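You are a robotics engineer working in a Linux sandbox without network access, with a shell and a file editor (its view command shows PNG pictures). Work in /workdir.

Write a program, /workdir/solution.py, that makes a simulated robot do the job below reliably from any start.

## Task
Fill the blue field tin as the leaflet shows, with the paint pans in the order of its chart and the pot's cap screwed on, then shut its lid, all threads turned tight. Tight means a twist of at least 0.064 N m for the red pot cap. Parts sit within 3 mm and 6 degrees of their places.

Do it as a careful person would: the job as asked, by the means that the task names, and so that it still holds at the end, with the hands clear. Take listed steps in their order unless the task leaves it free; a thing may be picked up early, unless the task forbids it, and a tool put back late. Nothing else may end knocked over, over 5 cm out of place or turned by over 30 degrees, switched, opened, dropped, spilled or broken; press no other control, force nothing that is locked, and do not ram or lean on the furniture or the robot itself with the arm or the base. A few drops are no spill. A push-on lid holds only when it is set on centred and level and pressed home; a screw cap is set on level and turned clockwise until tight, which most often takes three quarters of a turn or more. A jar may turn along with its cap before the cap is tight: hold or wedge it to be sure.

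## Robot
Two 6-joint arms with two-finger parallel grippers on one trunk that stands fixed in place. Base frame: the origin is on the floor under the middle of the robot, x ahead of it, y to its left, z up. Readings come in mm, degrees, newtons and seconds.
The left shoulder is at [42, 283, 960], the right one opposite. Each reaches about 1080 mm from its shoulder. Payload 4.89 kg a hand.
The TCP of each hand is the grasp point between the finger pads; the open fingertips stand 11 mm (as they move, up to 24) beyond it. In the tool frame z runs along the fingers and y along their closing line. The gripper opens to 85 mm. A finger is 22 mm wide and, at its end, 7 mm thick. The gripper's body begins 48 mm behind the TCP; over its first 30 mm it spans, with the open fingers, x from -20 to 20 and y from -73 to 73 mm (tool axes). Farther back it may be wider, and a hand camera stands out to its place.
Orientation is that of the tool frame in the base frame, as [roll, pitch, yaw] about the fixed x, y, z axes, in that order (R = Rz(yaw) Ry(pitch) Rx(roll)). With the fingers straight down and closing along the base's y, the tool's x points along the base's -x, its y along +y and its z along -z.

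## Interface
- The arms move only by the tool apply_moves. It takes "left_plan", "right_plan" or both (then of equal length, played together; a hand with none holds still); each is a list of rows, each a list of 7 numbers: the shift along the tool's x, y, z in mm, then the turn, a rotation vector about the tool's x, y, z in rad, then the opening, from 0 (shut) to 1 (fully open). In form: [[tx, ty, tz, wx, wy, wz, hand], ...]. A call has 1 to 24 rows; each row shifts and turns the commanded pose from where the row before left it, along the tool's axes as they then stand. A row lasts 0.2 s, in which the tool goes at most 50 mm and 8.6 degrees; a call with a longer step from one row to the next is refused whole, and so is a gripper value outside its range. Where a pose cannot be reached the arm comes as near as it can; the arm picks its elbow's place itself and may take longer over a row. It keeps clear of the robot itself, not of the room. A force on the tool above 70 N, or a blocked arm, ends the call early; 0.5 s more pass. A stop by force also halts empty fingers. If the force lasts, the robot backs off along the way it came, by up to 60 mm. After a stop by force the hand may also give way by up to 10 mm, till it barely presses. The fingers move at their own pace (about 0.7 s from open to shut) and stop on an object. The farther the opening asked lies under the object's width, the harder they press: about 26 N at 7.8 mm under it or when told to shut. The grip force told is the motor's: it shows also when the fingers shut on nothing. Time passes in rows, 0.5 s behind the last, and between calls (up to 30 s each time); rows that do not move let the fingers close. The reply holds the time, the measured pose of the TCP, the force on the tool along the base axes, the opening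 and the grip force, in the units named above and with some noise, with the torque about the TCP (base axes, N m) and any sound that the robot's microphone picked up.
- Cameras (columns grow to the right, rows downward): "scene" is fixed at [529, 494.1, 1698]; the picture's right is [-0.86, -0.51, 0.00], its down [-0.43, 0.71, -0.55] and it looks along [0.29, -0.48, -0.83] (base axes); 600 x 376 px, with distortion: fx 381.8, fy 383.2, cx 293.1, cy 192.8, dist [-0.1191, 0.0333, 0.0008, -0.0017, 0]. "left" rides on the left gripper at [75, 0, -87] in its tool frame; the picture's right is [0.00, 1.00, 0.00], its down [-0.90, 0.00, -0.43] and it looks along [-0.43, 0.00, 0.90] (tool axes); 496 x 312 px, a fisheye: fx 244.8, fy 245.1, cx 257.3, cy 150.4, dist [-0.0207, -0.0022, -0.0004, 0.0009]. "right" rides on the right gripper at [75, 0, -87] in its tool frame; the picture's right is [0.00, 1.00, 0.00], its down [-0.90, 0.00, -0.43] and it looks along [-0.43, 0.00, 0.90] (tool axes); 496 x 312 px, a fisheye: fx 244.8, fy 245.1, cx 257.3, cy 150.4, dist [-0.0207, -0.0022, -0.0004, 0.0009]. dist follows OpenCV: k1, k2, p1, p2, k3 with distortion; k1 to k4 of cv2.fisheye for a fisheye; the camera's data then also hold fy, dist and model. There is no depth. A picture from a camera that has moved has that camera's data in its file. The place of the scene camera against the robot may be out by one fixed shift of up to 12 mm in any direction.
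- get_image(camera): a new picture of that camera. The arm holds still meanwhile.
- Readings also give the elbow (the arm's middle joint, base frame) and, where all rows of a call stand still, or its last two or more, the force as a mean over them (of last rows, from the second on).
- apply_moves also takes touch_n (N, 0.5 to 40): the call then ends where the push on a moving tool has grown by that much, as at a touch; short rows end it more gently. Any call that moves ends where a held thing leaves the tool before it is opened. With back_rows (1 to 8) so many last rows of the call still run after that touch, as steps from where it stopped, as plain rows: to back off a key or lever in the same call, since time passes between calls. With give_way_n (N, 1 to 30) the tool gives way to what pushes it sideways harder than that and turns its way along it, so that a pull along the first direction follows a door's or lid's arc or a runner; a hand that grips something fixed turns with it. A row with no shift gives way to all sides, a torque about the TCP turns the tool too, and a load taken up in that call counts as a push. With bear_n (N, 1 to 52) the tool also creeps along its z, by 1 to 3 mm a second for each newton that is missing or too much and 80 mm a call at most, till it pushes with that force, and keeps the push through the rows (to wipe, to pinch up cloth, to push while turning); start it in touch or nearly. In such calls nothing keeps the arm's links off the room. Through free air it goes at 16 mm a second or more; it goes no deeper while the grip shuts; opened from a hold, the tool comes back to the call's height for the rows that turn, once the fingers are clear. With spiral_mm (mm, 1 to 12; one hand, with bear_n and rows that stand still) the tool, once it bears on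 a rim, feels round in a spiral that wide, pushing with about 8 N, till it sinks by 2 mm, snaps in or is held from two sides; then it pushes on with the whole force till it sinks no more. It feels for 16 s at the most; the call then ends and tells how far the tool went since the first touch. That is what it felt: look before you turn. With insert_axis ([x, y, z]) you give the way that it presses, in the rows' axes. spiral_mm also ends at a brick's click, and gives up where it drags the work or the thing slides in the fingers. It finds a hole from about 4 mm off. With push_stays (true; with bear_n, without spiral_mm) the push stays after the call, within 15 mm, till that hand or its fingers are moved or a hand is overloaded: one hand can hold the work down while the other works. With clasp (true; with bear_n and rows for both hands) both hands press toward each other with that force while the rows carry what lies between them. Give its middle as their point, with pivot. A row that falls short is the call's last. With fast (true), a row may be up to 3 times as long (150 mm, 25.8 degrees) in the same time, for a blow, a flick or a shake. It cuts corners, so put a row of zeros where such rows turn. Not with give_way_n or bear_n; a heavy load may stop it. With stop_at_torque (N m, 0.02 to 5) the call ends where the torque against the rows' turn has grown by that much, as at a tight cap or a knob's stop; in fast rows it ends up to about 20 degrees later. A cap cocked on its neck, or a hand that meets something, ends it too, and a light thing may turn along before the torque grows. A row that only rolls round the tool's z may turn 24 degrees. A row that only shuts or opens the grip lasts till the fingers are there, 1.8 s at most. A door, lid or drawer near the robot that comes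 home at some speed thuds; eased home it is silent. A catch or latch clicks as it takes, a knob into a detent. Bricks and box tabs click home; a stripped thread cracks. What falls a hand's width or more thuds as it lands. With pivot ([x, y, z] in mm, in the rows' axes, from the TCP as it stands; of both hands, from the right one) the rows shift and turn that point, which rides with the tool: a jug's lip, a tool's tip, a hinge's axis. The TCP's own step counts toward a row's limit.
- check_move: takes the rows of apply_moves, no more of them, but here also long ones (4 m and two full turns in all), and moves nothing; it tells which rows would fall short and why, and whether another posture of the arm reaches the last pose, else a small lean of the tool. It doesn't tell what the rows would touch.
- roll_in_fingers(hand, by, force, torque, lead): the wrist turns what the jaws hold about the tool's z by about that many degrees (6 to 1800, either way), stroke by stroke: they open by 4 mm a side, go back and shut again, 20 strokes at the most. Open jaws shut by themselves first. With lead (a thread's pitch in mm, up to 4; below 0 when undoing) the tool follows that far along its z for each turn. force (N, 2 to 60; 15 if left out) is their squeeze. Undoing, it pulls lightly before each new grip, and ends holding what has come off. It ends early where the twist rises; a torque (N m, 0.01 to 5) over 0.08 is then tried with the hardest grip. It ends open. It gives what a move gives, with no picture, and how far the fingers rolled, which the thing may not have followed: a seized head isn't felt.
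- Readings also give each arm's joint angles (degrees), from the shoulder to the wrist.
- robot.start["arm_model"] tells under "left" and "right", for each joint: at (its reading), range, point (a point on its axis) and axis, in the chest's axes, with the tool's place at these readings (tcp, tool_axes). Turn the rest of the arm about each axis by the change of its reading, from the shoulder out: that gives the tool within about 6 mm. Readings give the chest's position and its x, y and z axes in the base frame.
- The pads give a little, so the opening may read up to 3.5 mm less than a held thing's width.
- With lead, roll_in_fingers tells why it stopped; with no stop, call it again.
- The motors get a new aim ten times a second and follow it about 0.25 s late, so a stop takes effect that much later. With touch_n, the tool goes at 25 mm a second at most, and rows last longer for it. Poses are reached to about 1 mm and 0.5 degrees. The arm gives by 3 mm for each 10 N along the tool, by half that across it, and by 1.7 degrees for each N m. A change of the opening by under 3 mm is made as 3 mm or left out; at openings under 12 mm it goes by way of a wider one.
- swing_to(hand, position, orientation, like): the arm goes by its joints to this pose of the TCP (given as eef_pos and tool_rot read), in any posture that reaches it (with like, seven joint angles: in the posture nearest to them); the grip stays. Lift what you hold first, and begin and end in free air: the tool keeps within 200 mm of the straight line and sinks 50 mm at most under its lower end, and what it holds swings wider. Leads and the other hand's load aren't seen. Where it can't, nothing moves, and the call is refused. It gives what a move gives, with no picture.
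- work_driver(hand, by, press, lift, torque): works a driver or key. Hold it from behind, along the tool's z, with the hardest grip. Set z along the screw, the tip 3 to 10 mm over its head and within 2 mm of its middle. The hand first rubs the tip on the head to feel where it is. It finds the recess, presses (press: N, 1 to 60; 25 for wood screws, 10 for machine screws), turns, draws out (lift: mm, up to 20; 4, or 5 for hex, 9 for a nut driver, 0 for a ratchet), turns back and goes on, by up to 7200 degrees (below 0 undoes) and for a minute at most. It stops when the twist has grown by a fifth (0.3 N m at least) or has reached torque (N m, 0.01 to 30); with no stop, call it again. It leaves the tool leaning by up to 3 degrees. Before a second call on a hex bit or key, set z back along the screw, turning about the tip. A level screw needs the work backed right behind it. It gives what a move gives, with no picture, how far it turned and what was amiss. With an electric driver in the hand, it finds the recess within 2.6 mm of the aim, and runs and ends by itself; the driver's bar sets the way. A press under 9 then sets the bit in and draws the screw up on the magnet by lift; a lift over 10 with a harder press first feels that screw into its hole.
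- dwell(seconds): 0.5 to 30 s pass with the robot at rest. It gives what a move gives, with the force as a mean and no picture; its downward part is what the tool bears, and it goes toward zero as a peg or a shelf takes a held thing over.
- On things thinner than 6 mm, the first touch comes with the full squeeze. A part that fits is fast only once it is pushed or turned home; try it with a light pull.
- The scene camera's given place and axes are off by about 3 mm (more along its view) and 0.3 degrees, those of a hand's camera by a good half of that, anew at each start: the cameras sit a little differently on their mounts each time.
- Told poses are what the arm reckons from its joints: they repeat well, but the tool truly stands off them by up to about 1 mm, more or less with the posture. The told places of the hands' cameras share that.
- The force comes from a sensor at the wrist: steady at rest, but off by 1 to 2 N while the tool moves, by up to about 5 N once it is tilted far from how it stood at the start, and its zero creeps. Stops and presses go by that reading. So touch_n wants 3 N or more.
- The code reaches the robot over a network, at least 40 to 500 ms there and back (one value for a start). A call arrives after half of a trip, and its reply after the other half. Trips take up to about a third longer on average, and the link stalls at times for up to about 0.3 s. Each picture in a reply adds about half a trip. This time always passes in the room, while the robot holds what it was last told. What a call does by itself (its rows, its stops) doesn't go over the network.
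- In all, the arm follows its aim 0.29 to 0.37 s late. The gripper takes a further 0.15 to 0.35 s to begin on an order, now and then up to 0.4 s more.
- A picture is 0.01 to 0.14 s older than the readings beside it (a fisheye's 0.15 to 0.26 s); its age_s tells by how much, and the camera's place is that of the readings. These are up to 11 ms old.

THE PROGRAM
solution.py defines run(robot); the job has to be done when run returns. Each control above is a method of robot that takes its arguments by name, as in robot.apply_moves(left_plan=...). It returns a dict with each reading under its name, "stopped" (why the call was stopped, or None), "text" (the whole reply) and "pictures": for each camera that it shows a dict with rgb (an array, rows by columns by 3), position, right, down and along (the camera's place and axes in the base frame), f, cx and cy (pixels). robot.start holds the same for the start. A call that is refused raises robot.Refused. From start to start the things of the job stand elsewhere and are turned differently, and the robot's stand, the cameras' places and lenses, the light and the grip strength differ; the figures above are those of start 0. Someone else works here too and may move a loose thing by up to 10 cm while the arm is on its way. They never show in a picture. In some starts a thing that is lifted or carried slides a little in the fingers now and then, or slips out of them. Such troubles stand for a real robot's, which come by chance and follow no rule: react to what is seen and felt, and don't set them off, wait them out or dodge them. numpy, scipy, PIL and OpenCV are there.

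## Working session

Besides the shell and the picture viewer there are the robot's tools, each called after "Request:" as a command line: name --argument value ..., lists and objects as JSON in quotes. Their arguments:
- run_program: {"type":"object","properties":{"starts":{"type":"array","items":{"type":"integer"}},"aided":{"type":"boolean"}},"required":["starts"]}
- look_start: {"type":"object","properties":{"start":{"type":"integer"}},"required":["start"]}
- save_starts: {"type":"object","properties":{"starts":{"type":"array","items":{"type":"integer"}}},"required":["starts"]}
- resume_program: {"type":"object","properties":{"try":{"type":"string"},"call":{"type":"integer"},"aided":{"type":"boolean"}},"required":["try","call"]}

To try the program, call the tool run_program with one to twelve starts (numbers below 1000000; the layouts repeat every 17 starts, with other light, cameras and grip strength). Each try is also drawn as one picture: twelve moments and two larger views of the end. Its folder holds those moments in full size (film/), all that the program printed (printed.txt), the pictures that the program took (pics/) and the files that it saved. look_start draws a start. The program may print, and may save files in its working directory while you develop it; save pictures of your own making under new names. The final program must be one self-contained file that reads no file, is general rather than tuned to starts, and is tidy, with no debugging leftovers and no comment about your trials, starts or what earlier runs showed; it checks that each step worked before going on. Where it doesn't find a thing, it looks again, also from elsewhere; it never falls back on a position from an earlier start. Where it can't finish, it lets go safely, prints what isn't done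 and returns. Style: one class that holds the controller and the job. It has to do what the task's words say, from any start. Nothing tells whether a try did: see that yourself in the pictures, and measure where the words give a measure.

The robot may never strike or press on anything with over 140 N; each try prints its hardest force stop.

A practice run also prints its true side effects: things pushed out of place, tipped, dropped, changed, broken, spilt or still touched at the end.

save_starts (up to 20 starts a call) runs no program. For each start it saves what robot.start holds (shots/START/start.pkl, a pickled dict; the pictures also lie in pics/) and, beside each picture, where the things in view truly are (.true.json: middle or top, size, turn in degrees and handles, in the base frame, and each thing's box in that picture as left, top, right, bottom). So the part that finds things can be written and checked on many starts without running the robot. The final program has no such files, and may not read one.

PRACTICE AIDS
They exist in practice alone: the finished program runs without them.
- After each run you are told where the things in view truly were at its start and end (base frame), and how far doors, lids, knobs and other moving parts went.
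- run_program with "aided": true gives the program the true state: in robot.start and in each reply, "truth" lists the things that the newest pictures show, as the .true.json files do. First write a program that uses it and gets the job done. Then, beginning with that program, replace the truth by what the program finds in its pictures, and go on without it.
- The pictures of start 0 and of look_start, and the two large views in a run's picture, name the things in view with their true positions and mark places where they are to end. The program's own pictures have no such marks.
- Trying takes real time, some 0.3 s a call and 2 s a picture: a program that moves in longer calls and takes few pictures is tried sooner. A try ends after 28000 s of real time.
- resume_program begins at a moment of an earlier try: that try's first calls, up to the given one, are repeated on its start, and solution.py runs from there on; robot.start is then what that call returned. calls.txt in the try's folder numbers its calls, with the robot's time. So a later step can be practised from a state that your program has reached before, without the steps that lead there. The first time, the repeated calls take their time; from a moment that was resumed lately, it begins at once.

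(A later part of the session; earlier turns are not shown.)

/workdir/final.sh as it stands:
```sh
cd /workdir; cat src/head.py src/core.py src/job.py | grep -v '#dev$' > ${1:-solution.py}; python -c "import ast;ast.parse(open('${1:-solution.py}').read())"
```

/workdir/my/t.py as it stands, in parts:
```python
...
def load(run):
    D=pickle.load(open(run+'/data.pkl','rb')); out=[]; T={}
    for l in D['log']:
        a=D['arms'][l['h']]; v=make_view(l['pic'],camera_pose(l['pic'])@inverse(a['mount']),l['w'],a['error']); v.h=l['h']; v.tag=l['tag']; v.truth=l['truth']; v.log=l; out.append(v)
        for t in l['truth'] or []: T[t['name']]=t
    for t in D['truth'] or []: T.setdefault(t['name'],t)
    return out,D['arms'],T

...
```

```bash
cd /workdir; sed -n 150,200p runs/037_start198/notes.txt | cut -c1-220; grep -n "def draw_tin" -A62 src/job.py
```

```text
 259   581 p56  round 0
 259   581 p56  colour gap 1.67 [1.7 5. ]
 259   581 p56  colour gap 1.67 [1.7 5. ]
 259   581 p56  colour gap 1.67 [1.7 5. ]
 259   581 p56  PLAN paint pan 7 right True 3.75 flat [ 0.  -0.   0.  60.1] [ 0.   0.  -0.  89.2] 44.00 [-10.    0.   23.3]
 262   593 p57  close look 0.76 flat 0.00 [-0.7  0.2 -0.   0.  -0.  -0.2]
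 262   593 p57  colour gap 1.26 [1.3 5. ]
 266   600 p57  gripped 30.10 24.80 [-0.1 -0.3  0.   0.1  0.2  0. ]
 266   600 p57  lift 44.67 False
 268   602 p58  held 0.70 [-0.2  0.  -0.   0.  -0.9 -0. ]
 270   606 p59  held 0.55 [-0.1  0.  -0.   0.  -0.6 -0.1]
 270   606 p59  tin 0.75 [-0.2 -0.1 -0.1]
 276   618 p59  pressed [-0.4  0.4  0.3] [ 0.   0.4 -0.2] [-0.7 -0.1 10.5] [ 5. -5.  0.] 88.99
 283   629 p61  tin 0.74 [0.3 0.4 0. ]
 283   629 p61  check paint pan 7 0.96 [ 0.4  0.4  0.4  2.5 -0.9 -0.5]
 283   629 p61  SAVED paint pan 7
 283   629 p61  colour gap 1.00 [1. 5.]
 283   629 p61  colour gap 1.00 [1. 5.]
 283   629 p61  colour gap 1.00 [1. 5.]
 289   646 p62  tin 0.79 [ 0.5 -0.3  0.1]
 289   646 p62  draw left -38.30 [(0.010040961451512509), (3.990247313613973), (7.990246955392782)] [38, 25]
 294   660 p62  cradle 0.00 [-0.5  0.1  0.6]
 295   663 p62  drawn 0.00 [-1.1 -0.1  0.7] [ 0.  -0.1 -0. ]
 301   675 p63  tin 0.25 [ 1.7 -0.   0.2]
 303   679 p64  search tin 0.76 89.00 (([863.8, -15.5, 757.1]), 179)
 305   682 p65  search tin 0.82 96.83 (([863.7, -15.9, 756.7]), 179)
 305   682 p65  PLAN paint pan 8 right True 0.73 flat [  0.    0.   -0.  -56.2] [ 0.   0.  -0.  89.3] 44.00 [ 0.   0.  23.3]
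 309   693 p66  close look 0.92 flat 0.00 [ 0.2 -0.3 -0.  -0.  -0.  -0.3]
 309   693 p66  colour gap 0.64 [0.6 5. ]
 313   700 p66  gripped 30.10 25.10 [-0.3 -0.1 -0.1  0.   0.1  0.2]
 313   700 p66  lift 105.29 False
 315   702 p67  held 0.93 [ 0.3 -0.   0.   0.  -1.1 -0.3]
 317   707 p68  held 0.52 [-0.4  0.  -0.1 -0.  -2.2  0.2]
 317   707 p68  tin 0.72 [-0.8 -0.5 -0.1]
 322   717 p68  pressed [0.2 0.4 0.9] [0.6 0.7 0.7] [-2.6 -0.9 12.6] [ 6.  8. -1.] 89.08
 329   728 p70  tin 0.75 [-0.2  0.5 -0. ]
 329   728 p70  check paint pan 8 0.86 [0.2 0.1 0.8 1.2 0.6 0.2]
 329   728 p70  SAVED paint pan 8
 329   728 p70  colour gap 1.22 [1.2 3.3]
 329   728 p70  colour gap 1.22 [1.2 3.3]
 329   728 p70  colour gap 1.22 [1.2 3.3]
 329   728 p70  PLAN paint pan 9 left True 12.51 flat [-15.8  25.5   0.   31.8] [-30.    0.5   0.   89.1] 44.00 [-7.9  0.  25.3]
 334   741 p71  close look 0.84 flat 0.00 [-0.9 -0.  -0.  -0.  -0.   0.7]
 334   741 p71  colour gap 1.07 [1.1 3.3]
 339   750 p71  gripped 30.10 25.40 [-0.5 -0.1 -0.8  0.1  0.3  0. ]
 339   750 p71  lift 54.51 False
 341   752 p72  held 0.85 [-0.3 -0.  -0.2 -0.   1.3  0. ]
 343   756 p73  held 0.60 [-0.1 -0.  -0.1  0.  -1.5  0. ]
 343   756 p73  tin 0.88 [ 0.5 -0.1  0.1]
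 349   768 p73  pressed [-0.1  0.3 -0.3] [ 0.4  0.3 -0.6] [-2.5  0.8 14.3] [-11.  12.   0.] 89.28
 356   779 p75  tin 0.76 [-0.2 -0.2  0. ]
861:    def draw_tin(self):
862-        """Slides the tin a little toward the robot by one of the brush's cradles, if there is room for that."""
863-        arm, y = min(itertools.product(self.arms.values(), CRADLES),
864-                     key=lambda pair: self.too_far(pair[0], apply(self.tin, pair[1] * Y)))
865-        self.find_tin_again(arm)
866-        tips = self.tin @ pose([0, y, 19], turn(Z, 90 - 90 * self.facing()))
867-        holds = (backed_off(tips @ pose(rotation=turn(Y, -lean) @ DOWN), fingertip(5)) for lean in (0, 4, 8, 12))
868-        holds = [T for T in holds if self.awkwardness(arm, T, (9, 25), self.obstacles(), 0, [45 * Z], SPARE) < np.inf]
869-        loose = boxes_of([t for t in self.things if not self.in_tin(t.pose)])
870-        pulls = [d for d in (38, 25) if gap(moved_boxes(shifted(self.tin, -d * X), tin_boxes(self.lid)), loose) > 5]
871-        self.note("draw", arm.name, y, [lean_of(T) for T in holds], pulls)  #dev
872-        if holds and pulls:
873-            self.travel(arm, shifted(holds[0], 45 * Z), opening=25)
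874-            if self.feel(arm, holds[0], 5, 6) is not None:
875-                raise Setback("the fingers meet something on their way to the cradle")
876-            self.set_grip(arm, 0)
877-            self.drawn = True
878-            self.note("cradle", arm.width, arm.force)  #dev
879-            self.move(arm, shifted(holds[0], -pulls[0] * X), step=4, touch_n=20)
880-            self.note("drawn", arm.width, arm.force, arm.torque)  #dev
881-            self.set_grip(arm, 25)
882-            self.set_tin(shifted(self.tin, (arm.tool[0, 3] - holds[0][0, 3]) * X))
883-            self.go(arm, shifted(arm.aim, 45 * Z), step=10)
884-            self.find_tin_again(arm)
885-
886-    def bring(self, thing, slot):
887-        if not self.drawn and all(self.too_far(arm, apply(self.tin, slot.pose[:3, 3])) for arm in self.arms.values()):
888-            self.draw_tin()
889-        if over_edge(self.behind_lid(), thing.pose[:3, 3]) > 0:
890-            self.open_lid()
891-        elif self.holder is None and self.facing() > 0 and over_edge(self.behind_lid(110), thing.pose[:3, 3]) < -25:
892-            self.lower_lid(self.arms_near(thing.pose)[1])
893-        plan = self.approach(thing, slot)
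894-        self.pick(plan.arm, thing, plan)
895-        if plan.direct:
896-            self.insert(plan.arm, thing, slot)
897-        else:
898-            self.set_aside(plan.arm, plan.goal, plan.grip)
899-            self.use(self.arms_near(plan.goal)[0])
900-            self.take_stock(self.side_of(self.arm), self.survey_views(self.arm, self.mat.pose))
901-            self.open_lid()
902-
903-    def let_go(self):
904-        """After a setback: draws the hand back, and puts down on the mat whatever it still holds."""
905-        arm, thing = self.arm, self.arm.load
906-        if thing is not None:
907-            thing.pose = arm.tool @ arm.held
908-            if not self.holds(arm):
909-                arm.load = None
910-        if arm is not self.holder:
911-            self.move(arm, backed_off(arm.tool, 20), shifted(backed_off(arm.tool, 20), 20 * Z), step=10, touch_n=10)
912-        if arm.load is not None:
913-            R = (downward([0, 0, 0]) @ arm.held)[:3, :3]
914-            spot = self.free_spots(arm, arm, thing)[0]
915-            self.set_aside(arm, pose(spot + half_height(thing.kind, R) * Z, R), inverse(arm.held))
916-
917-    def find_tin_again(self, arm):
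918-        self.open_lid()
919-        self.use(arm)
920-        if not self.track_tin([self.look_from(arm, self.over_tin(arm, -30, 20, 170))]):
921-            self.search_tin(arm)
922-
923-    def search_side(self, arm, lost, again):
```

```bash
cd /workdir; sh final.sh /tmp/final_check.py; wc /tmp/final_check.py; sed -n 1,330p /tmp/final_check.py
```

```text
 1780 11303 89595 /tmp/final_check.py
"""Fills the watercolour field tin as its leaflet shows, screws the pot's cap on and shuts the lid.

Things are measured by fitting edge models to the pictures of the hand cameras. Lengths are in mm, angles in degrees,
and poses are 4 x 4 matrices in the base frame. The tin's frame lies under its middle, with x toward the hinge.
"""
import itertools
from types import SimpleNamespace

import cv2
import numpy as np
from scipy import ndimage
from scipy.optimize import linear_sum_assignment
from scipy.spatial.transform import Rotation

X, Y, Z = np.eye(3)


def turn(axis, degrees):
    return Rotation.from_rotvec(np.radians(degrees) * np.asarray(axis, float)).as_matrix()


def pose(position=(0, 0, 0), rotation=np.eye(3)):
    T = np.eye(4)
    T[:3, :3], T[:3, 3] = rotation, position
    return T


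def inverse(T):
    return pose(-T[:3, 3] @ T[:3, :3], T[:3, :3].T)


def apply(T, points):
    return np.asarray(points, float) @ T[:3, :3].T + T[:3, 3]


def shifted(T, shift):
    return pose(T[:3, 3] + shift, T[:3, :3])


def unit(v):
    return v / (np.linalg.norm(v, axis=-1, keepdims=True) + 1e-12)


def twist(d):
    """The pose made of a shift (mm) and a rotation vector (degrees)."""
    return pose(d[:3], turn(d[3:], 1))


def untwist(T):
    return np.r_[T[:3, 3], Rotation.from_matrix(T[:3, :3]).as_rotvec(degrees=True)]


def yaw_of(T):
    return np.degrees(np.arctan2(T[1, 0] - T[0, 1], T[0, 0] + T[1, 1]))


def tilt_of(T):
    return np.degrees(np.arccos(np.clip(T[2, 2], -1, 1)))


def unrolled(T):
    """The pose turned about its x axis till its y axis is level."""
    across = unit(np.cross(Z, T[:3, 0]))
    return pose(T[:3, 3], np.c_[T[:3, 0], across, np.cross(T[:3, 0], across)])


def rectangle(a, b, x=0, y=0):
    return np.array([[a, b], [-a, b], [-a, -b], [a, -b]], float) + [x, y]


def circle(r):
    t = np.radians(np.arange(0, 360, 10))
    return r * np.c_[np.cos(t), np.sin(t)]


def edge_rows(point, tangent, outward, face, other_face, colour):
    columns = [point, tangent, outward, face, other_face, colour]
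    return np.hstack([np.broadcast_to(c, (len(point), np.shape(c)[-1])) for c in columns])


def loop(polygon, z, step, margin):
    points, tangents = [], []
    for a, b in zip(polygon, np.roll(polygon, -1, 0)):
        length = np.linalg.norm(b - a)
        n = max(1, int((length - 2 * margin) / step))
        for k in range(n):
            points.append([*((a + b) / 2 + unit(b - a) * step * (k - (n - 1) / 2)), z])
            tangents.append([*unit(b - a), 0])
    return np.array(points), np.array(tangents), np.cross(tangents, Z)


def patch(polygon, z, colour, step=2.0, margin=1.0):
    return edge_rows(*loop(polygon, z, step, margin), Z, 0 * Z, colour)


def solid(polygon, z0, z1, colour, step=2.0, margin=1.0):
    rows = []
    for z, face in ((z0, -Z), (z1, Z)):
        point, tangent, out = loop(polygon, z, step, margin)
        rows.append(edge_rows(point, tangent, out + face, face, out, colour))
    sides = np.cross(unit(np.c_[np.roll(polygon, -1, 0) - polygon, np.zeros(len(polygon))]), Z)
    before = np.roll(sides, 1, 0)
    for z in np.arange(z0 + margin + step / 2, z1 - margin, step):
        rows.append(edge_rows(np.c_[polygon, np.full(len(polygon), z)], Z, sides + before, sides, before, colour))
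    return np.vstack(rows)


def hollow(polygon, z0, z1, colour, step=2.0, margin=1.0):
    point, tangent, out = loop(polygon, z0, step, margin)
    return np.vstack([edge_rows(point, tangent, out, -out, 0 * Z, colour),
                      edge_rows(point + (z1 - z0) * Z, tangent, out, out, 0 * Z, colour)])


def placed(T, edges):
    moved = edges.copy()
    moved[:, :15] = (edges[:, :15].reshape(-1, 3) @ T[:3, :3].T).reshape(-1, 15)
    moved[:, :3] += T[:3, 3]
    return moved


WHITE = np.array([0, 0, 0, 1.0])
BRIGHT = np.array([1, 1, 1, 0]) / 3
YELLOW = np.array([0.5, 0.5, -1, 0])
RED = np.array([1, -0.5, -0.5, 0])
BLUE = np.array([-1, 0, 1.0, 0])


def project(view, points):
    c = apply(inverse(view.camera), points)
    r = np.hypot(c[..., 0], c[..., 1]) + 1e-9
    t = np.arctan2(r, c[..., 2])
    bent = t * (1 + np.polyval([*view.dist[::-1], 0], t * t))
    return c[..., :2] * (bent / r)[..., None] * view.focal + view.centre


def sample(image, pixels):
    pixels = np.asarray(pixels, np.float32)
    return cv2.remap(image, pixels[..., 0], pixels[..., 1], cv2.INTER_LINEAR)


def hidden(points, eye, boxes, margin=1.0):
    """Tells for each point whether one of the boxes lies between it and the eye."""
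    boxes = np.reshape(boxes, (-1, 15))
    axes, half = boxes[:, 3:12].reshape(-1, 3, 3), boxes[:, 12:] + margin
    start = np.einsum("bij,bj->bi", axes, eye - boxes[:, :3])
    way = ((points - eye) @ axes.reshape(-1, 3).T).reshape(*points.shape[:-1], len(boxes), 3) + 1e-9
    middle, span = -start / way, half / np.abs(way)
    return ((middle - span).max(-1) < np.minimum((middle + span).min(-1), 1)).any(-1)


def in_sight(view, points, blocks=()):
    pixels = project(view, points)
    return (sample(view.mask, np.atleast_3d(pixels.T).T).reshape(points.shape[:-1]) > 0.99) & ~hidden(
        points, view.camera[:3, 3], blocks)


def match(view, edges, reach, blocks=()):
    """Looks across each visible edge point for the expected colour step, about `reach` pixels to each side."""
    point, tangent, outward, face, other = (edges[:, k:k + 3] for k in range(0, 15, 3))
    sight = view.camera[:3, 3] - point
    seen = (((face * sight).sum(1) > 0) != ((other * sight).sum(1) > 0)) & in_sight(view, point, blocks)
    if not seen.any():
        return np.zeros((0, 3)), np.zeros((0, 3)), np.zeros(0), np.zeros(0)
    point, sight = point[seen], sight[seen]
    normal = unit(np.cross(tangent[seen], sight))
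    normal *= np.sign((normal * outward[seen]).sum(1))[:, None]
    pixel = np.linalg.norm(sight, axis=1) / view.focal[0]
    n = int(np.ceil(4 * reach)) + 2
    steps = np.arange(-n, n + 1) / 2
    ends = project(view, np.stack([point, point + normal * pixel[:, None]], 1))
    line = ends[:, :1] + steps[:, None] * (ends[:, 1:] - ends[:, :1])
    profile = (sample(view.image, line) * edges[seen, None, 15:]).sum(2)
    fall = profile[:, :-2] - profile[:, 2:]
    inner = fall[:, 1:-1]
    peak = (inner > fall[:, :-2]) & (inner >= fall[:, 2:])
    rating = np.sqrt(np.maximum(inner, 0)) * peak * np.exp(-0.5 * (steps[2:-2] / reach) ** 2)
    k = rating.argmax(1)
    a, b, c = (fall[np.arange(len(k)), k + j] for j in range(3))
    offset = steps[2:-2][k] + 0.25 * np.clip((a - c) / np.minimum(a - 2 * b + c, -1e-6), -1, 1)
    trust = np.clip((b - 2.5) / 6, 0, 1) * (rating.max(1) > 0)
    return point, normal / pixel[:, None], offset, trust


def fit(edges, start, views, spread, reaches=(4, 3, 2, 1.5, 1, 1), blocks=(), axes=None):
    """Fits an edge model to pictures. `spread` tells how far each of the six coordinates may stray from `start`,
    along the given axes (the base's if none). The support is the share of the edges that is truly there."""
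    frame = pose(start[:3, 3], np.eye(3) if axes is None else axes)
    T, local, stiff = frame, inverse(frame) @ start, 1 / np.square(spread)
    for reach in reaches:
        model = placed(T @ local, edges)
        point, normal, offset, trust = map(np.concatenate, zip(*(match(v, model, reach, blocks) for v in views)))
        if len(point) < 12:
            return SimpleNamespace(pose=start, support=0.0, evidence=-np.inf)
        point, normal = (point - T[:3, 3]) @ frame[:3, :3], normal @ frame[:3, :3]
        J = np.c_[normal, np.radians(np.cross(point, normal))]
        away = inverse(frame) @ T
        d = robust_step(J, offset, trust, reach, stiff, untwist(away))
        T = frame @ pose(away[:3, 3] + d[:3], turn(d[3:], 1) @ away[:3, :3])
    good = trust * np.exp(-0.5 * ((offset - J @ d) / 0.8) ** 2)
    return SimpleNamespace(pose=T @ local, support=good.mean(), evidence=(good - 0.45).sum())


def box(x0, x1, y0, y1, z0, z1, T=np.eye(4)):
    low, high = np.array([x0, y0, z0], float), np.array([x1, y1, z1], float)
    return np.r_[apply(T, (low + high) / 2), T[:3, :3].T.ravel(), np.abs(high - low) / 2]


def moved_boxes(T, boxes):
    boxes = np.array(boxes, float).reshape(-1, 15)
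    boxes[:, :12] = (boxes[:, :12].reshape(-1, 3) @ T[:3, :3].T).reshape(-1, 12)
    boxes[:, :3] += T[:3, 3]
    return boxes


def fingertip(width):
    return np.sqrt(57.15 ** 2 - ((width - 10) / 2) ** 2) - 32.7


def gripper_boxes(width):
    a, t = width / 2, fingertip(width)
    boxes = []
    for s in (1, -1):
        boxes += [box(-11, 11, s * a, s * (a + 7.3), t - 37.5, t),
                  box(-8, 8, s * (a + 7), s * (a + 13.5), t - 37.5, t - 6),
                  box(-15, 15, s * a, s * (a + 24), t - 56, t - 33),
                  box(-15, 15, s * a, s * (a + 34), t - 60, t - 41)]
    return np.array(boxes + [box(-20, 20, -a - 40, a + 40, -60, t - 55), box(-20, 20, -73, 73, -85, -55),
                             box(-38, 38, -38, 38, -150, -70), box(-57, -30, -18, 18, -122, -82),
                             box(30, 99, -20, 20, -120, -78), box(-48, 48, -48, 48, -300, -140)])


def masked(view, boxes, mask, grow=2):
    mask = mask.copy()
    signs = np.array([s for s in itertools.product((-1, 0, 1), repeat=3)])
    for b in boxes:
        outline = project(view, b[:3] + (signs * b[12:]) @ b[3:12].reshape(3, 3))
        hull = cv2.convexHull(np.round(outline).astype(np.int32))
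        cv2.fillConvexPoly(mask, hull, 0)
        cv2.polylines(mask, [hull], True, 0, 2 * grow + 1)
    return mask


def camera_pose(picture):
    axes = np.array([picture["right"], picture["down"], picture["along"]]).T
    return pose(picture["position"], Rotation.from_matrix(axes).as_matrix())


def make_view(picture, tool, mount, width, error):
    """A picture with what is needed to measure in it. `error` is how far the camera sits off its told mount."""
    rgb = np.asarray(picture["rgb"])
    smooth = cv2.GaussianBlur(rgb.astype(np.float32), (0, 0), 0.6)
    view = SimpleNamespace(
        image=np.dstack([smooth, smooth.min(2)]), tool=tool, mount=mount, camera=tool @ error @ mount,
        dist=np.array(picture["dist"]), focal=np.array([picture["f"], picture["fy"]]),
        centre=np.array([picture["cx"], picture["cy"]]))
    rows, columns = np.indices(rgb.shape[:2])
    usable = (np.hypot(columns - view.centre[0], rows - view.centre[1]) < view.focal[0]).astype(np.float32)
    usable[rows > view.centre[1] + 0.54 * view.focal[1]] = 0
    usable[:3] = usable[-3:] = usable[:, :3] = usable[:, -3:] = 0
    view.mask = masked(view, moved_boxes(tool, gripper_boxes(width)[:8]), usable)
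    return view


def gap(A, B):
    """A lower bound of the distance between two sets of boxes; below 0 where they overlap."""
    d = B[None, :, :3] - A[:, None, :3]
    Ra, Rb = A[:, 3:12].reshape(-1, 3, 3), B[:, 3:12].reshape(-1, 3, 3)
    C = np.abs(np.einsum("aik,bjk->abij", Ra, Rb))
    along_a = np.abs(np.einsum("aik,abk->abi", Ra, d)) - A[:, None, 12:] - np.einsum("abij,bj->abi", C, B[:, 12:])
    along_b = np.abs(np.einsum("bjk,abk->abj", Rb, d)) - B[None, :, 12:] - np.einsum("abij,ai->abj", C, A[:, 12:])
    return np.maximum(along_a.max(2), along_b.max(2)).min(initial=np.inf)


DOWN = np.diag([-1.0, 1.0, -1.0])


def downward(position, yaw=0.0):
    return pose(position, turn(Z, yaw) @ DOWN)


def lean_and_yaw(T):
    z = T[:3, 2]
    lean = unit(np.cross(-Z, z)) * np.degrees(np.arccos(np.clip(-z[2], -1, 1)))
    return lean, yaw_of(turn(lean, -1) @ T[:3, :3] @ DOWN)


FLOOR, CELL_TOP, WALL_TOP = 4.0, 8.0, 13.5
CRADLES = (61.9, -38.3)
HINGE = np.array([62.5, 0, 14.0])
LID_OPEN, LID_LOW, LID_TOP, LID_JAWS = 118.0, 22.0, 35.5, 48.0


def lid_pose(degrees):
    return pose(HINGE, turn(Y, degrees))


SWATCHES = [(x, 12.25 + 22.6 * (2.5 - k), 19.75) for x in (-93.9, -39.6) for k in range(6)]


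def tin_edges():
    outside = solid(rectangle(61.3, 116.2), 0.8, WALL_TOP, -WHITE, 5, 8)
    chart = np.vstack([patch(rectangle(16.1, 9.5, x, y), z, -WHITE, 9, 1) for x, y, z in SWATCHES])
    chart[:, 9:12] *= -1
    return np.vstack([hollow(rectangle(58.4, 113.5), FLOOR, WALL_TOP, WHITE, 5, 8), outside[outside[:, 0] < 60],
                      placed(lid_pose(LID_OPEN), chart)])


TIN_EDGES = tin_edges()


def grid(T, xs, ys, z):
    x, y = np.meshgrid(xs, ys, indexing="ij")
    return apply(T, np.stack([x, y, np.full(x.shape, z)], -1))


def seen_at(view, points, blocks=()):
    """The picture's colours at a grid of points, and which of the points are in sight."""
    return sample(view.image, project(view, points)), in_sight(view, points, blocks)


def find_tin(view, height):
    eye = view.camera[:3, 3]
    xs, ys = eye[0] + np.arange(-350, 350, 2.0), eye[1] + np.arange(-450, 450, 2.0)
    image, valid = seen_at(view, grid(np.eye(4), xs, ys, height))
    white = ndimage.gaussian_filter(image[..., 3], 1) * valid
    best = SimpleNamespace(pose=None, support=0.0, evidence=0.0)
    for level in np.percentile(white[valid], 98) * np.array([0.5, 0.6, 0.7, 0.8, 0.9]):
        labels, _ = ndimage.label(ndimage.binary_opening(white > level))
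        for k in np.flatnonzero(np.bincount(labels.ravel())[1:] > 1500) + 1:
            (i, j), (a, b), angle = cv2.minAreaRect(np.argwhere(labels == k).astype(np.float32))
```

```bash
cd /workdir; cat my/t.py | head -40; sed -n 186,196p runs/037_start215/notes.txt | cut -c1-200; python - <<'E'
import pickle,numpy as np
np.set_printoptions(precision=1,suppress=True)
for r,a,b in (("198",286,303),("215",302,316)):
    L=pickle.load(open(f"runs/037_start{r}/log.pkl","rb"))
    print(type(L),len(L))
    for i in range(a,b):
        e=L[i]
        if i==a: print(type(e), [type(x) for x in e] if not isinstance(e,dict) else e.keys())
E
```

```text
import sys,pickle,json; sys.path.insert(0,'src')
from core import *
def V(run,n,mount=np.eye(4),w=None):
    d=pickle.load(open(f'{run}/{n}.pkl','rb'))
    p=d["pic"]; told=pose(p["position"],np.array([p["right"],p["down"],p["along"]]).T)
    return make_view(p,told@inverse(NOM),w or d.get("w",36),mount)
def overlay(v,edges,k=3,mask=None,win=None,reach=1.5):
    im=cv2.resize(v.rgb[:,:,::-1],None,fx=k,fy=k,interpolation=cv2.INTER_CUBIC)
    m=match(v,edges,reach,mask or ())
    if len(m[0]):
        for p,o,t in zip(project(v,m[0]),m[2],m[3]):
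            c=(0,255,0) if t>.5 and abs(o)<.8 else (0,0,255) if t>.5 else (255,0,255)
            cv2.circle(im,tuple(np.round(((p+.5)*k-.5)*4).astype(int)),4,c,-1,shift=2)
    if win is not None:
        u=project(v,win[0]); r=win[1]; im=np.pad(im,((r*k,r*k),(r*k,r*k),(0,0)))
        u=np.clip(u,0,[495,311]); a,b=int(u[0]*k),int(u[1]*k); im=im[b:b+2*r*k,a:a+2*r*k]
    return im
def tile(ims,n):
    ims=list(ims)
    while len(ims)%n: ims.append(np.zeros_like(ims[0]))
    return np.vstack([np.hstack(ims[i:i+n]) for i in range(0,len(ims),n)])
np.set_printoptions(precision=2,suppress=True,linewidth=200)
NOM=pose([75,0,-87],turn(Y,-25.5)@turn(Z,90))
CAL=pickle.load(open('my/cal.pkl','rb'))
TINE=np.vstack([hollow(rectangle(58.4,113.5),4,13.4,WHITE,5,8),(lambda o:o[o[:,0]<60])(solid(rectangle(61.3,116.2),0.8,13.4,-WHITE,5,8))])
def rect(v,T,xr,yr,z,res):
    x,y=np.meshgrid(np.arange(xr[1],xr[0],-res),np.arange(yr[1],yr[0],-res),indexing='ij')
    u=project(v,apply(T,np.stack([x,y,0*x+z],-1))).astype(np.float32)
    return cv2.remap(v.rgb.astype(np.float32),u[...,0],u[...,1],cv2.INTER_CUBIC),sample(v.mask,u)
def ticks(im,xr,yr,res,step=10):
    im=np.ascontiguousarray(np.clip(im,0,255).astype(np.uint8)[:,:,::-1])
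    for y in range(-500,500,step):
        for x in range(-500,500,step):
            u,v=int(round((yr[1]-y)/res)),int(round((xr[1]-x)/res))
            if 0<=u<im.shape[1] and 0<=v<im.shape[0]:
                im[max(v-1,0):v+2,u]=im[v,max(u-1,0):u+2]=(0,0,255)
                if v<step/res: cv2.putText(im,str(y),(u-10,12),0,.4,(0,200,255),1)
                if u<step/res: cv2.putText(im,str(x),(2,v+4),0,.4,(0,200,255),1)
    return im
def bundle(edges_of,x,sd,items,reaches=(3,2,1.5,1,1,1),show=False):
 299   631 p70  colour gap 0.83 [0.8 5. ]
 299   631 p70  colour gap 0.83 [0.8 5. ]
 305   647 p71  tin 0.86 [-0.6 -0.5  0.2]
 305   647 p71  draw left -38.30 [(0.01131281234153912), (3.989839141123308), (7.98983758808678)] [38, 25]
 310   660 p71  cradle 4.70 [-0.4 -1.1  1.2]
 311   663 p71  drawn 4.70 [2.2 0.4 0. ] [ 0.  -0.1  0.1]
 317   675 p72  tin 0.85 [-1.4 -0.8  0.3]
 317   675 p72  PLAN paint pan 8 right True 0.73 flat [  0.    0.   -0.  -55.5] [ 0.   0.  -0.  89.6] 44.00 [ 0.   0.  23.3]
 322   688 p73  close look 0.89 flat 0.00 [-0.8 -0.  -0.  -0.   0.  -0.8]
 322   688 p73  colour gap 0.66 [0.7 5. ]
 327   696 p73  gripped 30.20 31.40 [-0.2 -1.3 -0.  -0.2  0.1 -0.2]
<class 'list'> 134Traceback (most recent call last):
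  File "<stdin>", line 7, in <module>
IndexError: list index out of range
```

```bash
cd /workdir; sed -n 330,760p /tmp/final_check.py
```

```text
            (i, j), (a, b), angle = cv2.minAreaRect(np.argwhere(labels == k).astype(np.float32))
            if a > b:
                a, b, angle = b, a, angle + 90
            scale = 113 / b
            if not (0.7 < scale < 1.4 and 45 < a * scale < 70):
                continue
            middle = eye + scale * (np.array([xs[0] + 2 * i, ys[0] + 2 * j, height]) - eye)
            for yaw in (angle, angle + 180):
                found = fit(TIN_EDGES, pose(middle - FLOOR * Z, turn(Z, yaw)), [view], [20, 20, 30, 0.01, 0.01, 10],
                            (5, 4, 3, 2, 1.5, 1, 1))
                best = max(best, found, key=lambda f: f.evidence)
    return best


def calibrate(views, tin, height_known):
    """Finds the tin's pose and how the hand camera truly sits, from several views by that camera."""
    x = np.zeros(10)
    stiff = 1 / np.square([9, 9, 0.01 if height_known else 9, 3, 2, 2, 3 if height_known else 0.01, 0.2, 0.2, 0.2])
    for reach in (5, 4, 3, 2, 1.5, 1, 1, None):
        T, error = shifted(tin, x[:3]) @ pose(rotation=turn(Z, x[3])), twist(x[4:])
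        for view in views:
            view.camera = view.tool @ error @ view.mount
        if reach is None:
            return T, error, float(np.mean(trust * np.exp(-0.5 * (offset / 0.7) ** 2)))
        found = []
        for view in views:
            point, normal, offset, trust = match(view, placed(T, TIN_EDGES), reach)
            in_tool = normal @ view.tool[:3, :3]
            found.append((np.c_[normal, np.radians(np.cross(point - T[:3, 3], normal)[:, 2]), -in_tool,
                                -np.radians(np.cross(apply(inverse(view.tool), point), in_tool))], offset, trust))
        J, offset, trust = (np.concatenate(c) for c in zip(*found))
        x = x + robust_step(J, offset, trust, reach, stiff, x)


def robust_step(J, offset, trust, reach, stiff, away):
    d = np.zeros(len(stiff))
    for scale in (2 * reach, reach, 0.6 * reach):
        w = trust / (1 + ((offset - J @ d) / scale) ** 2) ** 2 / reach ** 2
        d = np.linalg.solve((J.T * w) @ J + np.diag(stiff), J.T @ (w * offset) - stiff * away)
    return d


def lid_boxes(T):
    return [box(-124, -1, -116.5, 116.5, 19.5, 22.5, T), box(-124, -1, 113, 116.5, 0, 22.5, T),
            box(-124, -1, -116.5, -113, 0, 22.5, T), box(-127, -120, -116.5, 116.5, -4, 22.5, T),
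            box(-4.5, 1.5, -116.5, 116.5, -1.5, 22.5, T)]


def brush_edges():
    along_x = pose([0, 0, 5.5], turn(Y, 90))
    rows = []
    for z0, z1, colour in ((-20, 80, BLUE), (-76, -40, WHITE)):
        barrel = solid(circle(5.5), z0, z1, colour, 5, 0)
        rows.append(barrel[barrel[:, 5] > 0.5])
    for z, way, colour in ((85, 1, BLUE), (-20, -1, BLUE), (-40, 1, WHITE)):
        point, tangent, out = loop(circle(5.5), z, 2, 0)
        rows.append(edge_rows(point, tangent, way * Z, out, 0 * Z, colour))
    return placed(along_x, np.vstack(rows))


def sponge_top():
    """The rim of the sponge's top: against what lies behind it or, where a side shows, against that side's shade."""
    point, tangent, out = loop(rectangle(16.1, 11.2), 6.8, 2, 2)
    steep = out - 0.15 * Z
    return np.vstack([edge_rows(point, tangent, out, -steep, 0 * Z, YELLOW),
                      edge_rows(point, tangent, out, steep, 0 * Z, BRIGHT)])


ON_SIDE, ON_END, UPSIDE_DOWN = turn(X, 90), turn(Y, 90), turn(X, 180)
UPRIGHT, TOPPLED = [np.eye(3)], [ON_SIDE, ON_SIDE.T]


def make_kind(size, turns, attitudes, reach_down, press, *edges, seated=None, leeway=(2.6, 5)):
    """A kind of part. Its frame lies in its middle, with x along its length. `turns` is how often it looks the same in
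    one turn about z (0 if round), `attitudes` are the ways it can lie other than upright, `reach_down` is how far
    below its middle the fingertips go and `press` is the push that takes it into its place. There it is measured by
    the edges `seated` and may seem off by `leeway` (mm, degrees)."""
    half = np.array(size) / 2
    edges = placed(pose(-half[2] * Z), np.vstack(edges))
    return SimpleNamespace(size=2 * half, turns=turns, attitudes=attitudes, reach_down=reach_down, press=press,
                           edges=edges, seated=edges if seated is None else seated, leeway=leeway,
                           box=box(*np.c_[-half, half].ravel()),
                           alike=[pose(rotation=turn(Z, a)) for a in range(0, 360, 360 // (turns or 24))])


PAINT_EDGES = patch(rectangle(13.75, 8.25), 12.5, -WHITE)
KINDS = {
    "pan": make_kind((30, 19, 13), 2, (ON_SIDE, ON_END, UPSIDE_DOWN), 0.3, 15,
                     PAINT_EDGES, solid(rectangle(15.1, 9.6), 0.8, 13, WHITE)),
    "sponge": make_kind((32, 22, 16), 2, (ON_SIDE, ON_END), 1.5, 3,
                        solid(rectangle(16, 11), 1.6, 14.4, YELLOW, 2, 2), seated=sponge_top(), leeway=(1.3, 2.4)),
    "dish": make_kind((36, 36, 14), 0, (), 0.8, 12,
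                      solid(circle(18.1), 0.8, 14, WHITE), patch(circle(15.3), 14, -WHITE)),
    "pot": make_kind((32, 32, 24), 4, (ON_SIDE,), 5.5, 15,
                     solid(rectangle(16.1, 16.1), 0.6, 15.6, BLUE, 2, 2), patch(circle(8.75), 24, -BRIGHT)),
    "cap": make_kind((28, 28, 12), 0, (ON_SIDE,), 2.0, 10, solid(circle(14), 0.3, 11.7, RED)),
    "brush": make_kind((170, 11, 11), 1, (), 2.5, 10, brush_edges()),
}
MAT_THICKNESS, LEAFLET_WIDTH = 8.0, 440.0


def boxes_of(things):
    return np.reshape([moved_boxes(t.pose, KINDS[t.kind].box) for t in things], (-1, 15))


def half_height(kind, rotation):
    half, up = KINDS[kind].size / 2, np.abs(rotation[2])
    return half @ up if KINDS[kind].turns else half[2] * up[2] + half[0] * np.hypot(*up[:2])


def mat_colour(view, mat, blocks):
    """The mat's colour in a view, which serves as that view's grey card; None if too little of it shows."""
    xs, ys = (np.arange(6 - h, h - 6, 6.0) for h in mat.half)
    points = grid(mat.pose, xs, ys, 0)
    image, valid = seen_at(view, points, blocks)
    valid &= np.linalg.norm(points - view.camera[:3, 3], axis=2) < 1.5 * (view.camera[2, 3] - mat.pose[2, 3])
    return np.percentile(image[valid], 60, axis=0)[:3] if valid.sum() > 40 else None


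def tint(ratio):
    return np.linalg.norm(ratio - ratio.mean(-1, keepdims=True), axis=-1)


def find_mat(views, tin, blocks):
    """The middle of the mat's top and its half sizes."""
    xs, ys = np.arange(-250, 350, 2.0), np.arange(-600, 600, 2.0)
    points = grid(tin, xs, ys, 0)
    votes = np.zeros(points.shape[:2])
    for view in views:
        image, valid = seen_at(view, points, blocks)
        ratio = cv2.blur(image[..., :3], (3, 3)) / view.mat
        like = (tint(ratio) < 0.09) & (np.abs(ratio.mean(2) - 1) < 0.33)
        votes += valid * (like - 0.5) / np.square(points - view.camera[:3, 3]).sum(2) ** 2
    labels, _ = ndimage.label(ndimage.binary_opening(votes > 0, np.ones((9, 9))))
    beside = np.unique(labels[np.abs(xs) < 50][:, np.abs(ys) < 200])
    cells = 2 * np.argwhere(np.isin(labels, beside[beside > 0])) + [xs[0], ys[0]]
    boxes = []
    for angle in np.arange(-15, 15, 0.5):
        low, high = np.percentile(cells @ turn(Z, angle)[:2, :2], [1, 99], axis=0)
        boxes.append((np.prod(high - low), angle, (low + high) / 2, (high - low) / 2))
    _, angle, middle, half = min(boxes, key=lambda b: b[0])
    rough = tin @ pose(rotation=turn(Z, angle)) @ pose([*middle, 0])
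    rim, limits = patch(rectangle(*(half + [3, 6])), 0, BRIGHT, 6, 10), []
    for way in (X, Y, -X, -Y):
        side = placed(rough, rim[rim[:, 6:9] @ way > 0.9])
        found = [match(view, side, 8, blocks) for view in views]
        point, normal, offset, trust = map(np.concatenate, zip(*found))
        places = (apply(inverse(rough), point) @ way + offset / (normal @ rough[:3, :3] @ way))[trust > 0.9]
        limits.append(np.median(places) if len(places) > 8 else np.abs(way[:2]) @ half)
    ahead, behind = np.reshape(limits, (2, 2))
    return area_at(rough, *(ahead - behind) / 2, *(ahead + behind) / 2)


def area_at(T, x, y, half_x, half_y):
    return SimpleNamespace(pose=T @ pose([x, y, 0]), half=np.array([half_x, half_y]))


def over_edge(area, points):
    """How far points lie outside an area, such as the mat (below 0 inside)."""
    return (np.abs(apply(inverse(area.pose), points)[..., :2]) - area.half).max(-1)


def on_level(view, points, z):
    """Where the lines of sight through the points meet the height z."""
    eye = view.camera[:3, 3]
    return eye + (points - eye) * ((z - eye[2]) / (points[..., 2] - eye[2]))[..., None]


def stand_out(view, mat, points, blocks):
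    """Maps of the places where something stands out from the mat or from the dark table."""
    image, valid = seen_at(view, points, blocks)
    ratio = image[..., :3] / view.mat
    light, outside = ratio.mean(2), over_edge(mat, on_level(view, points, mat.pose[2, 3]))
    coloured = (tint(ratio) > 0.13) & (ratio.max(2) > 0.55)
    bare = valid & (outside < -4) & ~coloured & (np.abs(light - 1.05) < 0.2)
    ground = (cv2.GaussianBlur(light * bare, (0, 0), 20) + 1e-3) / (cv2.GaussianBlur(1.0 * bare, (0, 0), 20) + 1e-3)
    ridge = cv2.morphologyEx(light, cv2.MORPH_TOPHAT, np.ones((7, 7)))
    painted = coloured | ((outside < -4) & (light < 0.5))
    bright = painted | (light > 1.1 * ground) | ((ridge > 0.1) & (light > 0.9))
    for found in (bright | ((outside > 4) & (light > 0.6)), bright, painted):
        yield ndimage.binary_fill_holes(ndimage.binary_closing(found & valid, np.ones((3, 3))))


def spot_of(view, points):
    """The middle, direction and size of a level patch of points."""
    middle, (a, b), angle = cv2.minAreaRect(points[:, :2].astype(np.float32))
    return SimpleNamespace(view=view, point=np.array([*middle, points[0, 2]]), yaw=angle + 90 * (a < b),
                           length=max(a, b), width=min(a, b))


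def spots(view, mat, area, blocks, known):
    """The patches in and just round an area that may be parts, without what the boxes `known` account for."""
    points = grid(area.pose, *(np.arange(-h, h, 1.25) for h in area.half + 25), 6)
    free = ~hidden(points, view.camera[:3, 3], known)
    for found in stand_out(view, mat, points, blocks):
        labels, count = ndimage.label(ndimage.binary_opening(found & free, np.ones((5, 5))))
        for k in range(1, count + 1):
            yield spot_of(view, points[labels == k])


def guesses(kind, spot, mat):
    """Poses in which a part could be lying at a spot: flat, toppled, or slanting over the mat's edge."""
    local = apply(inverse(mat.pose), spot.point)[:2]
    axis = np.argmax(np.abs(local) - mat.half)
    outside, outward = over_edge(mat, spot.point), mat.pose[:3, axis] * np.sign(local[axis])
    levels = [0] if outside < 4 else [0, -MAT_THICKNESS] if outside < 10 else [-MAT_THICKNESS]
    upright = [turn(Z, spot.yaw + a) for a in range(0, 360 // (KINDS[kind].turns or 8), 45)]
    toppled = [turn(Z, spot.yaw + a) @ R for R in KINDS[kind].attitudes for a in range(0, 360, 90)]
    lying = list(itertools.product(upright + toppled, levels))
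    if -10 < outside < 28:
        lying += [(turn(np.cross(Z, outward), a) @ R, -MAT_THICKNESS) for R in upright for a in (18, 36)]
    for R, level in lying:
        yield pose(on_level(spot.view, spot.point, mat.pose[2, 3] + level + half_height(kind, R)), R)


def brush_guesses(spot, mat):
    for yaw, back, level in itertools.product((0, 180), (0, 22, 32), (11.5, 5.5, -2.5)):
        R = turn(Z, spot.yaw + yaw)
        yield pose(on_level(spot.view, spot.point, mat.pose[2, 3] + level) - back * R[:, 0], R)


def new_spot(before, after):
    """The patch in which the tin's contents differ most between two records from the same places, or None."""
    xs, ys = np.arange(-66, 67, 1.0), np.arange(-120, 121, 1.0)
    points, changes = grid(after.tin, xs, ys, 16), []
    for old, new in zip(before.views, after.views):
        (a, was_seen), (b, is_seen) = seen_at(old, grid(before.tin, xs, ys, 16)), seen_at(new, points)
        change, valid = (b - a)[..., :3] / np.median(a), was_seen & is_seen
        change -= (a[..., :3] / np.median(a)) * (np.median((b / (a + 1))[valid, :3], axis=0) - 1)
        changes.append(np.where(valid, ndimage.median_filter(np.abs(change).max(2), 7), np.inf))
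    change = np.nan_to_num(np.min(changes, axis=0), posinf=0)
    labels, count = ndimage.label(ndimage.binary_closing(change > max(0.1, 0.3 * change.max()), np.ones((9, 9))))
    weights = ndimage.sum(change, labels, np.arange(count + 1))[1:]
    return spot_of(after.views[0], points[labels == weights.argmax() + 1]) if count and weights.max() > 12 else None


def fallen_guesses(kind, spot):
    """Poses in which a part could be lying at a spot in the tin, where it may lean on anything."""
    if kind == "brush":
        return [pose(spot.point, turn(Z, spot.yaw + yaw)) @ pose([along, 0, up])
                for yaw in (0, 180) for along in range(-40, 41, 8) for up in (0, 6)]
    turns = [turn(Z, yaw) @ turn(axis, tilt) for yaw in range(0, 360, 30) for axis in (X, Y)
             for tilt in range(0, 181, 30) if axis is X or tilt % 180 and KINDS[kind].turns == 2]
    return [pose(spot.point + shift, R) for R in turns for shift in itertools.product((-6, 0, 6), repeat=3)]


def colour_at(view, points, normal, blocks=()):
    """The colour of a small flat area relative to the mat's, and a weight for how well the view shows it."""
    sight = view.camera[:3, 3] - points.mean((0, 1))
    image, valid = seen_at(view, points, blocks)
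    if view.mat is None or valid.mean() < 0.6:
        return np.zeros(3), 0.0
    weight = max(0, unit(sight) @ normal - 0.3) * (150 / np.linalg.norm(sight)) ** 2
    return np.median(image[valid][:, :3], axis=0) / view.mat, weight


def face_colour(T, z, facing, views, blocks=()):
    """The colour round the point z on the z axis of T, or None where no view shows it."""
    points = grid(T, np.linspace(-6, 6, 5), np.linspace(-4, 4, 5), z)
    colours, weights = zip(*(colour_at(view, points, facing * T[:3, 2], blocks) for view in views))
    return np.average(colours, axis=0, weights=weights) if sum(weights) > 0.03 else None


def paint_of(T, views, blocks):
    """The colour of a pan's paint; None where it is turned away from the light or not in view."""
    return face_colour(T, 6, 1, views, blocks) if tilt_of(T) < 48 else None


def colour_gap(paint, swatch):
    """How unlike a pan's paint is to a swatch of the chart; paint shines a little."""
    if paint is None:
        return 2.5
    swatch = swatch + 0.09
    return np.hypot(np.linalg.norm(unit(paint) - unit(swatch)) / 0.07, np.log(paint.sum() / swatch.sum()) / 0.2)


def recognise(kind, starts, views, blocks, freedom=1):
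    """The best fit of a kind of part from among several rough poses; `freedom` loosens their height and tilt."""
    edges = KINDS[kind].edges

    def rated(found):
        tilt = tilt_of(found.pose)
        if tilt > 60:
            found.evidence -= tilt / 18
            base = face_colour(found.pose, -6, -1, views, blocks) if kind == "pan" else None
            if base is not None and (tint(base) > 0.15 or base.mean() < (1.07 if tilt > 140 else 0.8)):
                found.evidence -= 40
        return found

    rough = [rated(fit(edges, T, views, [4, 4, freedom, 3 * freedom, 3 * freedom, 12], (4, 2.5, 1.5), blocks))
             for T in starts]
    rough.sort(key=lambda f: f.evidence)
    found = max((rated(fit(edges, f.pose, views, [3, 3, 2, 5, 5, 8], (2, 1.5, 1, 1), blocks)) for f in rough[-3:]),
                key=lambda f: f.evidence)
    found.kind, found.paint = kind, paint_of(found.pose, views, blocks)
    return found


def rests(kind, T, mat):
    """The ways in which a part at about this pose can be lying: each a pose, and whether that is flat."""
    R, outside = T[:3, :3], over_edge(mat, T[:3, 3])
    up = np.argmax(np.abs(R[2]))
    up = R[:, up] * np.sign(R[2, up])
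    slant = np.degrees(np.arccos(min(1, up[2])))
    level = turn(unit(np.cross(up, Z)), slant) @ R
    corners = np.array(list(itertools.product((-0.5, 0.5), repeat=3))) * KINDS[kind].size
    overlap = -over_edge(mat, apply(T, corners)).min()
    for rotation, ground, possible in ((level, 0, slant < 25 and outside < 5),
                                       (level, -MAT_THICKNESS, slant < 25 and outside > 5 and overlap < 8),
                                       (R, -MAT_THICKNESS, slant > 5 and outside > -3 and overlap > -2)):
        if possible:
            yield pose([*T[:2, 3], mat.pose[2, 3] + ground + half_height(kind, rotation)], rotation), rotation is level


def leaflet_boxes(views, mat, blocks):
    """Boxes for the leaflet, whose white foot shows on the slope behind the mat where the lid does not hide it."""
    slope = mat.pose @ pose([mat.half[0] + 16, 0, -MAT_THICKNESS], turn(Y, -52))
    ys = np.arange(-600, 600, 10.0)
    points = grid(slope, np.arange(4, 20, 3.0), ys, 0)
    white = np.zeros(len(ys), bool)
    for view in views:
        image, valid = seen_at(view, points, blocks)
        white |= (valid & (image[..., 3] > view.mat.mean())).mean(0) > 0.7
    ys = ys[ndimage.binary_opening(white, np.ones(5))]
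    if not len(ys):
        return []
    outer = ys[np.abs(ys).argmax()]
    return [box(-5, 320, outer + 20 * np.sign(outer), outer - LEAFLET_WIDTH * np.sign(outer), -60, 5, slope)]


def tin_boxes(lid):
    walls = [box(58.4 * s, 61.3 * s, -116.2, 116.2, 0, WALL_TOP) for s in (1, -1)]
    walls += [box(-61.3, 61.3, 113.5 * s, 116.2 * s, 0, WALL_TOP) for s in (1, -1)]
    cradles = [box(-9.5, 9.5, y - 2.5, y + 2.5, 0, 23.5) for y in CRADLES]
    return np.array([box(-59, 59, -114, 114, 0, CELL_TOP), *walls, *cradles, *lid_boxes(lid_pose(lid))])


POT_PLACE = (29, -87.3)
THREAD = 4.0


def make_slots():
    """The places in the tin, in the leaflet's order."""
    def slot(name, kind, x, y, bottom=FLOOR, yaw=0):
        return SimpleNamespace(name=name, kind=kind, thing=None, swatch=None,
                               pose=pose([x, y, bottom + KINDS[kind].size[2] / 2], turn(Z, yaw)))

    pans = [slot(f"paint pan {k + 1}", "pan", 27.05 if k < 6 else -27.05, 12.15 + 22.62 * (2.5 - k % 6))
            for k in range(12)]
    return pans + [slot("sponge", "sponge", -30, 98.7), slot("dish", "dish", -29.6, -87.3),
                   slot("pot", "pot", *POT_PLACE), slot("cap", "cap", *POT_PLACE, 24.5),
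                   slot("brush", "brush", 0, 12, 14.8, 90)]


def grasps(kind, crosswise):
    """Ways to hold a part: a cost, the tool's pose in the part's frame and the width between the fingers."""
    k = KINDS[kind]
    axes = [1] if kind == "brush" else [0, 1] if crosswise and k.turns == 2 else [0]
    shifts = (0, 4, -4, 8, -8, 10, -10) if k.turns else (0,)
    for axis, flip, lean, shift, depth in itertools.product(
            axes, (0, 180) if kind == "brush" else (0,), range(-180, 180, 10), shifts, (0, -2, 2)):
        width = k.size[axis]
        tips = pose(-k.reach_down * Z, turn(Z, 90 - 90 * axis + flip) @ turn(Y, lean) @ DOWN)
        yield 0.3 * abs(shift) + abs(depth), tips @ pose([shift, 0, depth - fingertip(width)]), width


def lean_of(T):
    return np.degrees(np.arccos(np.clip(-T[2, 2], -1, 1)))


def backed_off(T, distance):
    return shifted(T, -distance * T[:3, 2])


def lid_hold(degrees, drawn, side, facing):
    """The hand's pose in the tin's frame with one side of the lid between the jaws. With `drawn` at 1 the upper
    finger lies against the lid, at 0 the lower one; near the end the lid slides off the lower finger's tip."""
    lid, depth = lid_pose(degrees), np.interp(degrees, (4, 11, 22), (2, 10, 18))
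    along = turn(X, -55 * side) @ -Z
    upper = unit(np.cross(along, lid[:3, 0])) * side
    closing = -upper * side * facing
    edge = apply(lid, [-105, 116.5 * side, 22.5 * drawn])
    return pose(edge + upper * LID_JAWS * (0.5 - drawn) - along * (fingertip(LID_JAWS) - depth),
                np.c_[np.cross(closing, along), closing, along])


HANDS = {"left": 1, "right": -1}
CARRY = 34.0
FOUND = 0.5
STROKE = 100.0
WRIST = 172.0
SEATED = 1.3
SQUEEZE = 6.0
TIGHT = 0.11
SPARE = 8.0
ROOM = 7.0


class Setback(Exception):
    """A step did not go as it should; the text tells what was seen or felt."""


class Impasse(Setback):
    """There is no way to do a step as things stand."""


class Packer:
    def __init__(self, robot):
        self.robot = robot
        self.arms = {}
        for name, side in HANDS.items():
            shoulder = np.add(robot.start["chest position"], robot.start["arm_model"][name]["point"][0])
            self.arms[name] = SimpleNamespace(name=name, side=side, shoulder=shoulder, opening=85.0,
                                              error=np.eye(4), level=None, load=None, held=None)
        self.read(robot.start)
        for arm in self.arms.values():
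            arm.aim = arm.tool
            arm.mount = inverse(arm.tool) @ camera_pose(robot.start["pictures"][arm.name])
        self.arm = self.arms["left"]
        self.tin = self.mat = self.record = self.holder = None
        self.leaflet, self.fixtures, self.things, self.doubts, self.slots = [], [], [], [], make_slots()
        self.lid, self.drawn = LID_OPEN, False

    # ---- moving and looking ----

    def read(self, reply):
        self.reply = reply
        for name, arm in self.arms.items():
            rotation = Rotation.from_euler("xyz", reply[name + "_tool_rot"], degrees=True).as_matrix()
            arm.tool, arm.width = pose(reply[name + "_eef_pos"], rotation), reply[name + "_grip_width"]
            arm.force, arm.torque = (np.array(reply[name + key]) for key in ("_contact_force", "_ft_torque"))
```

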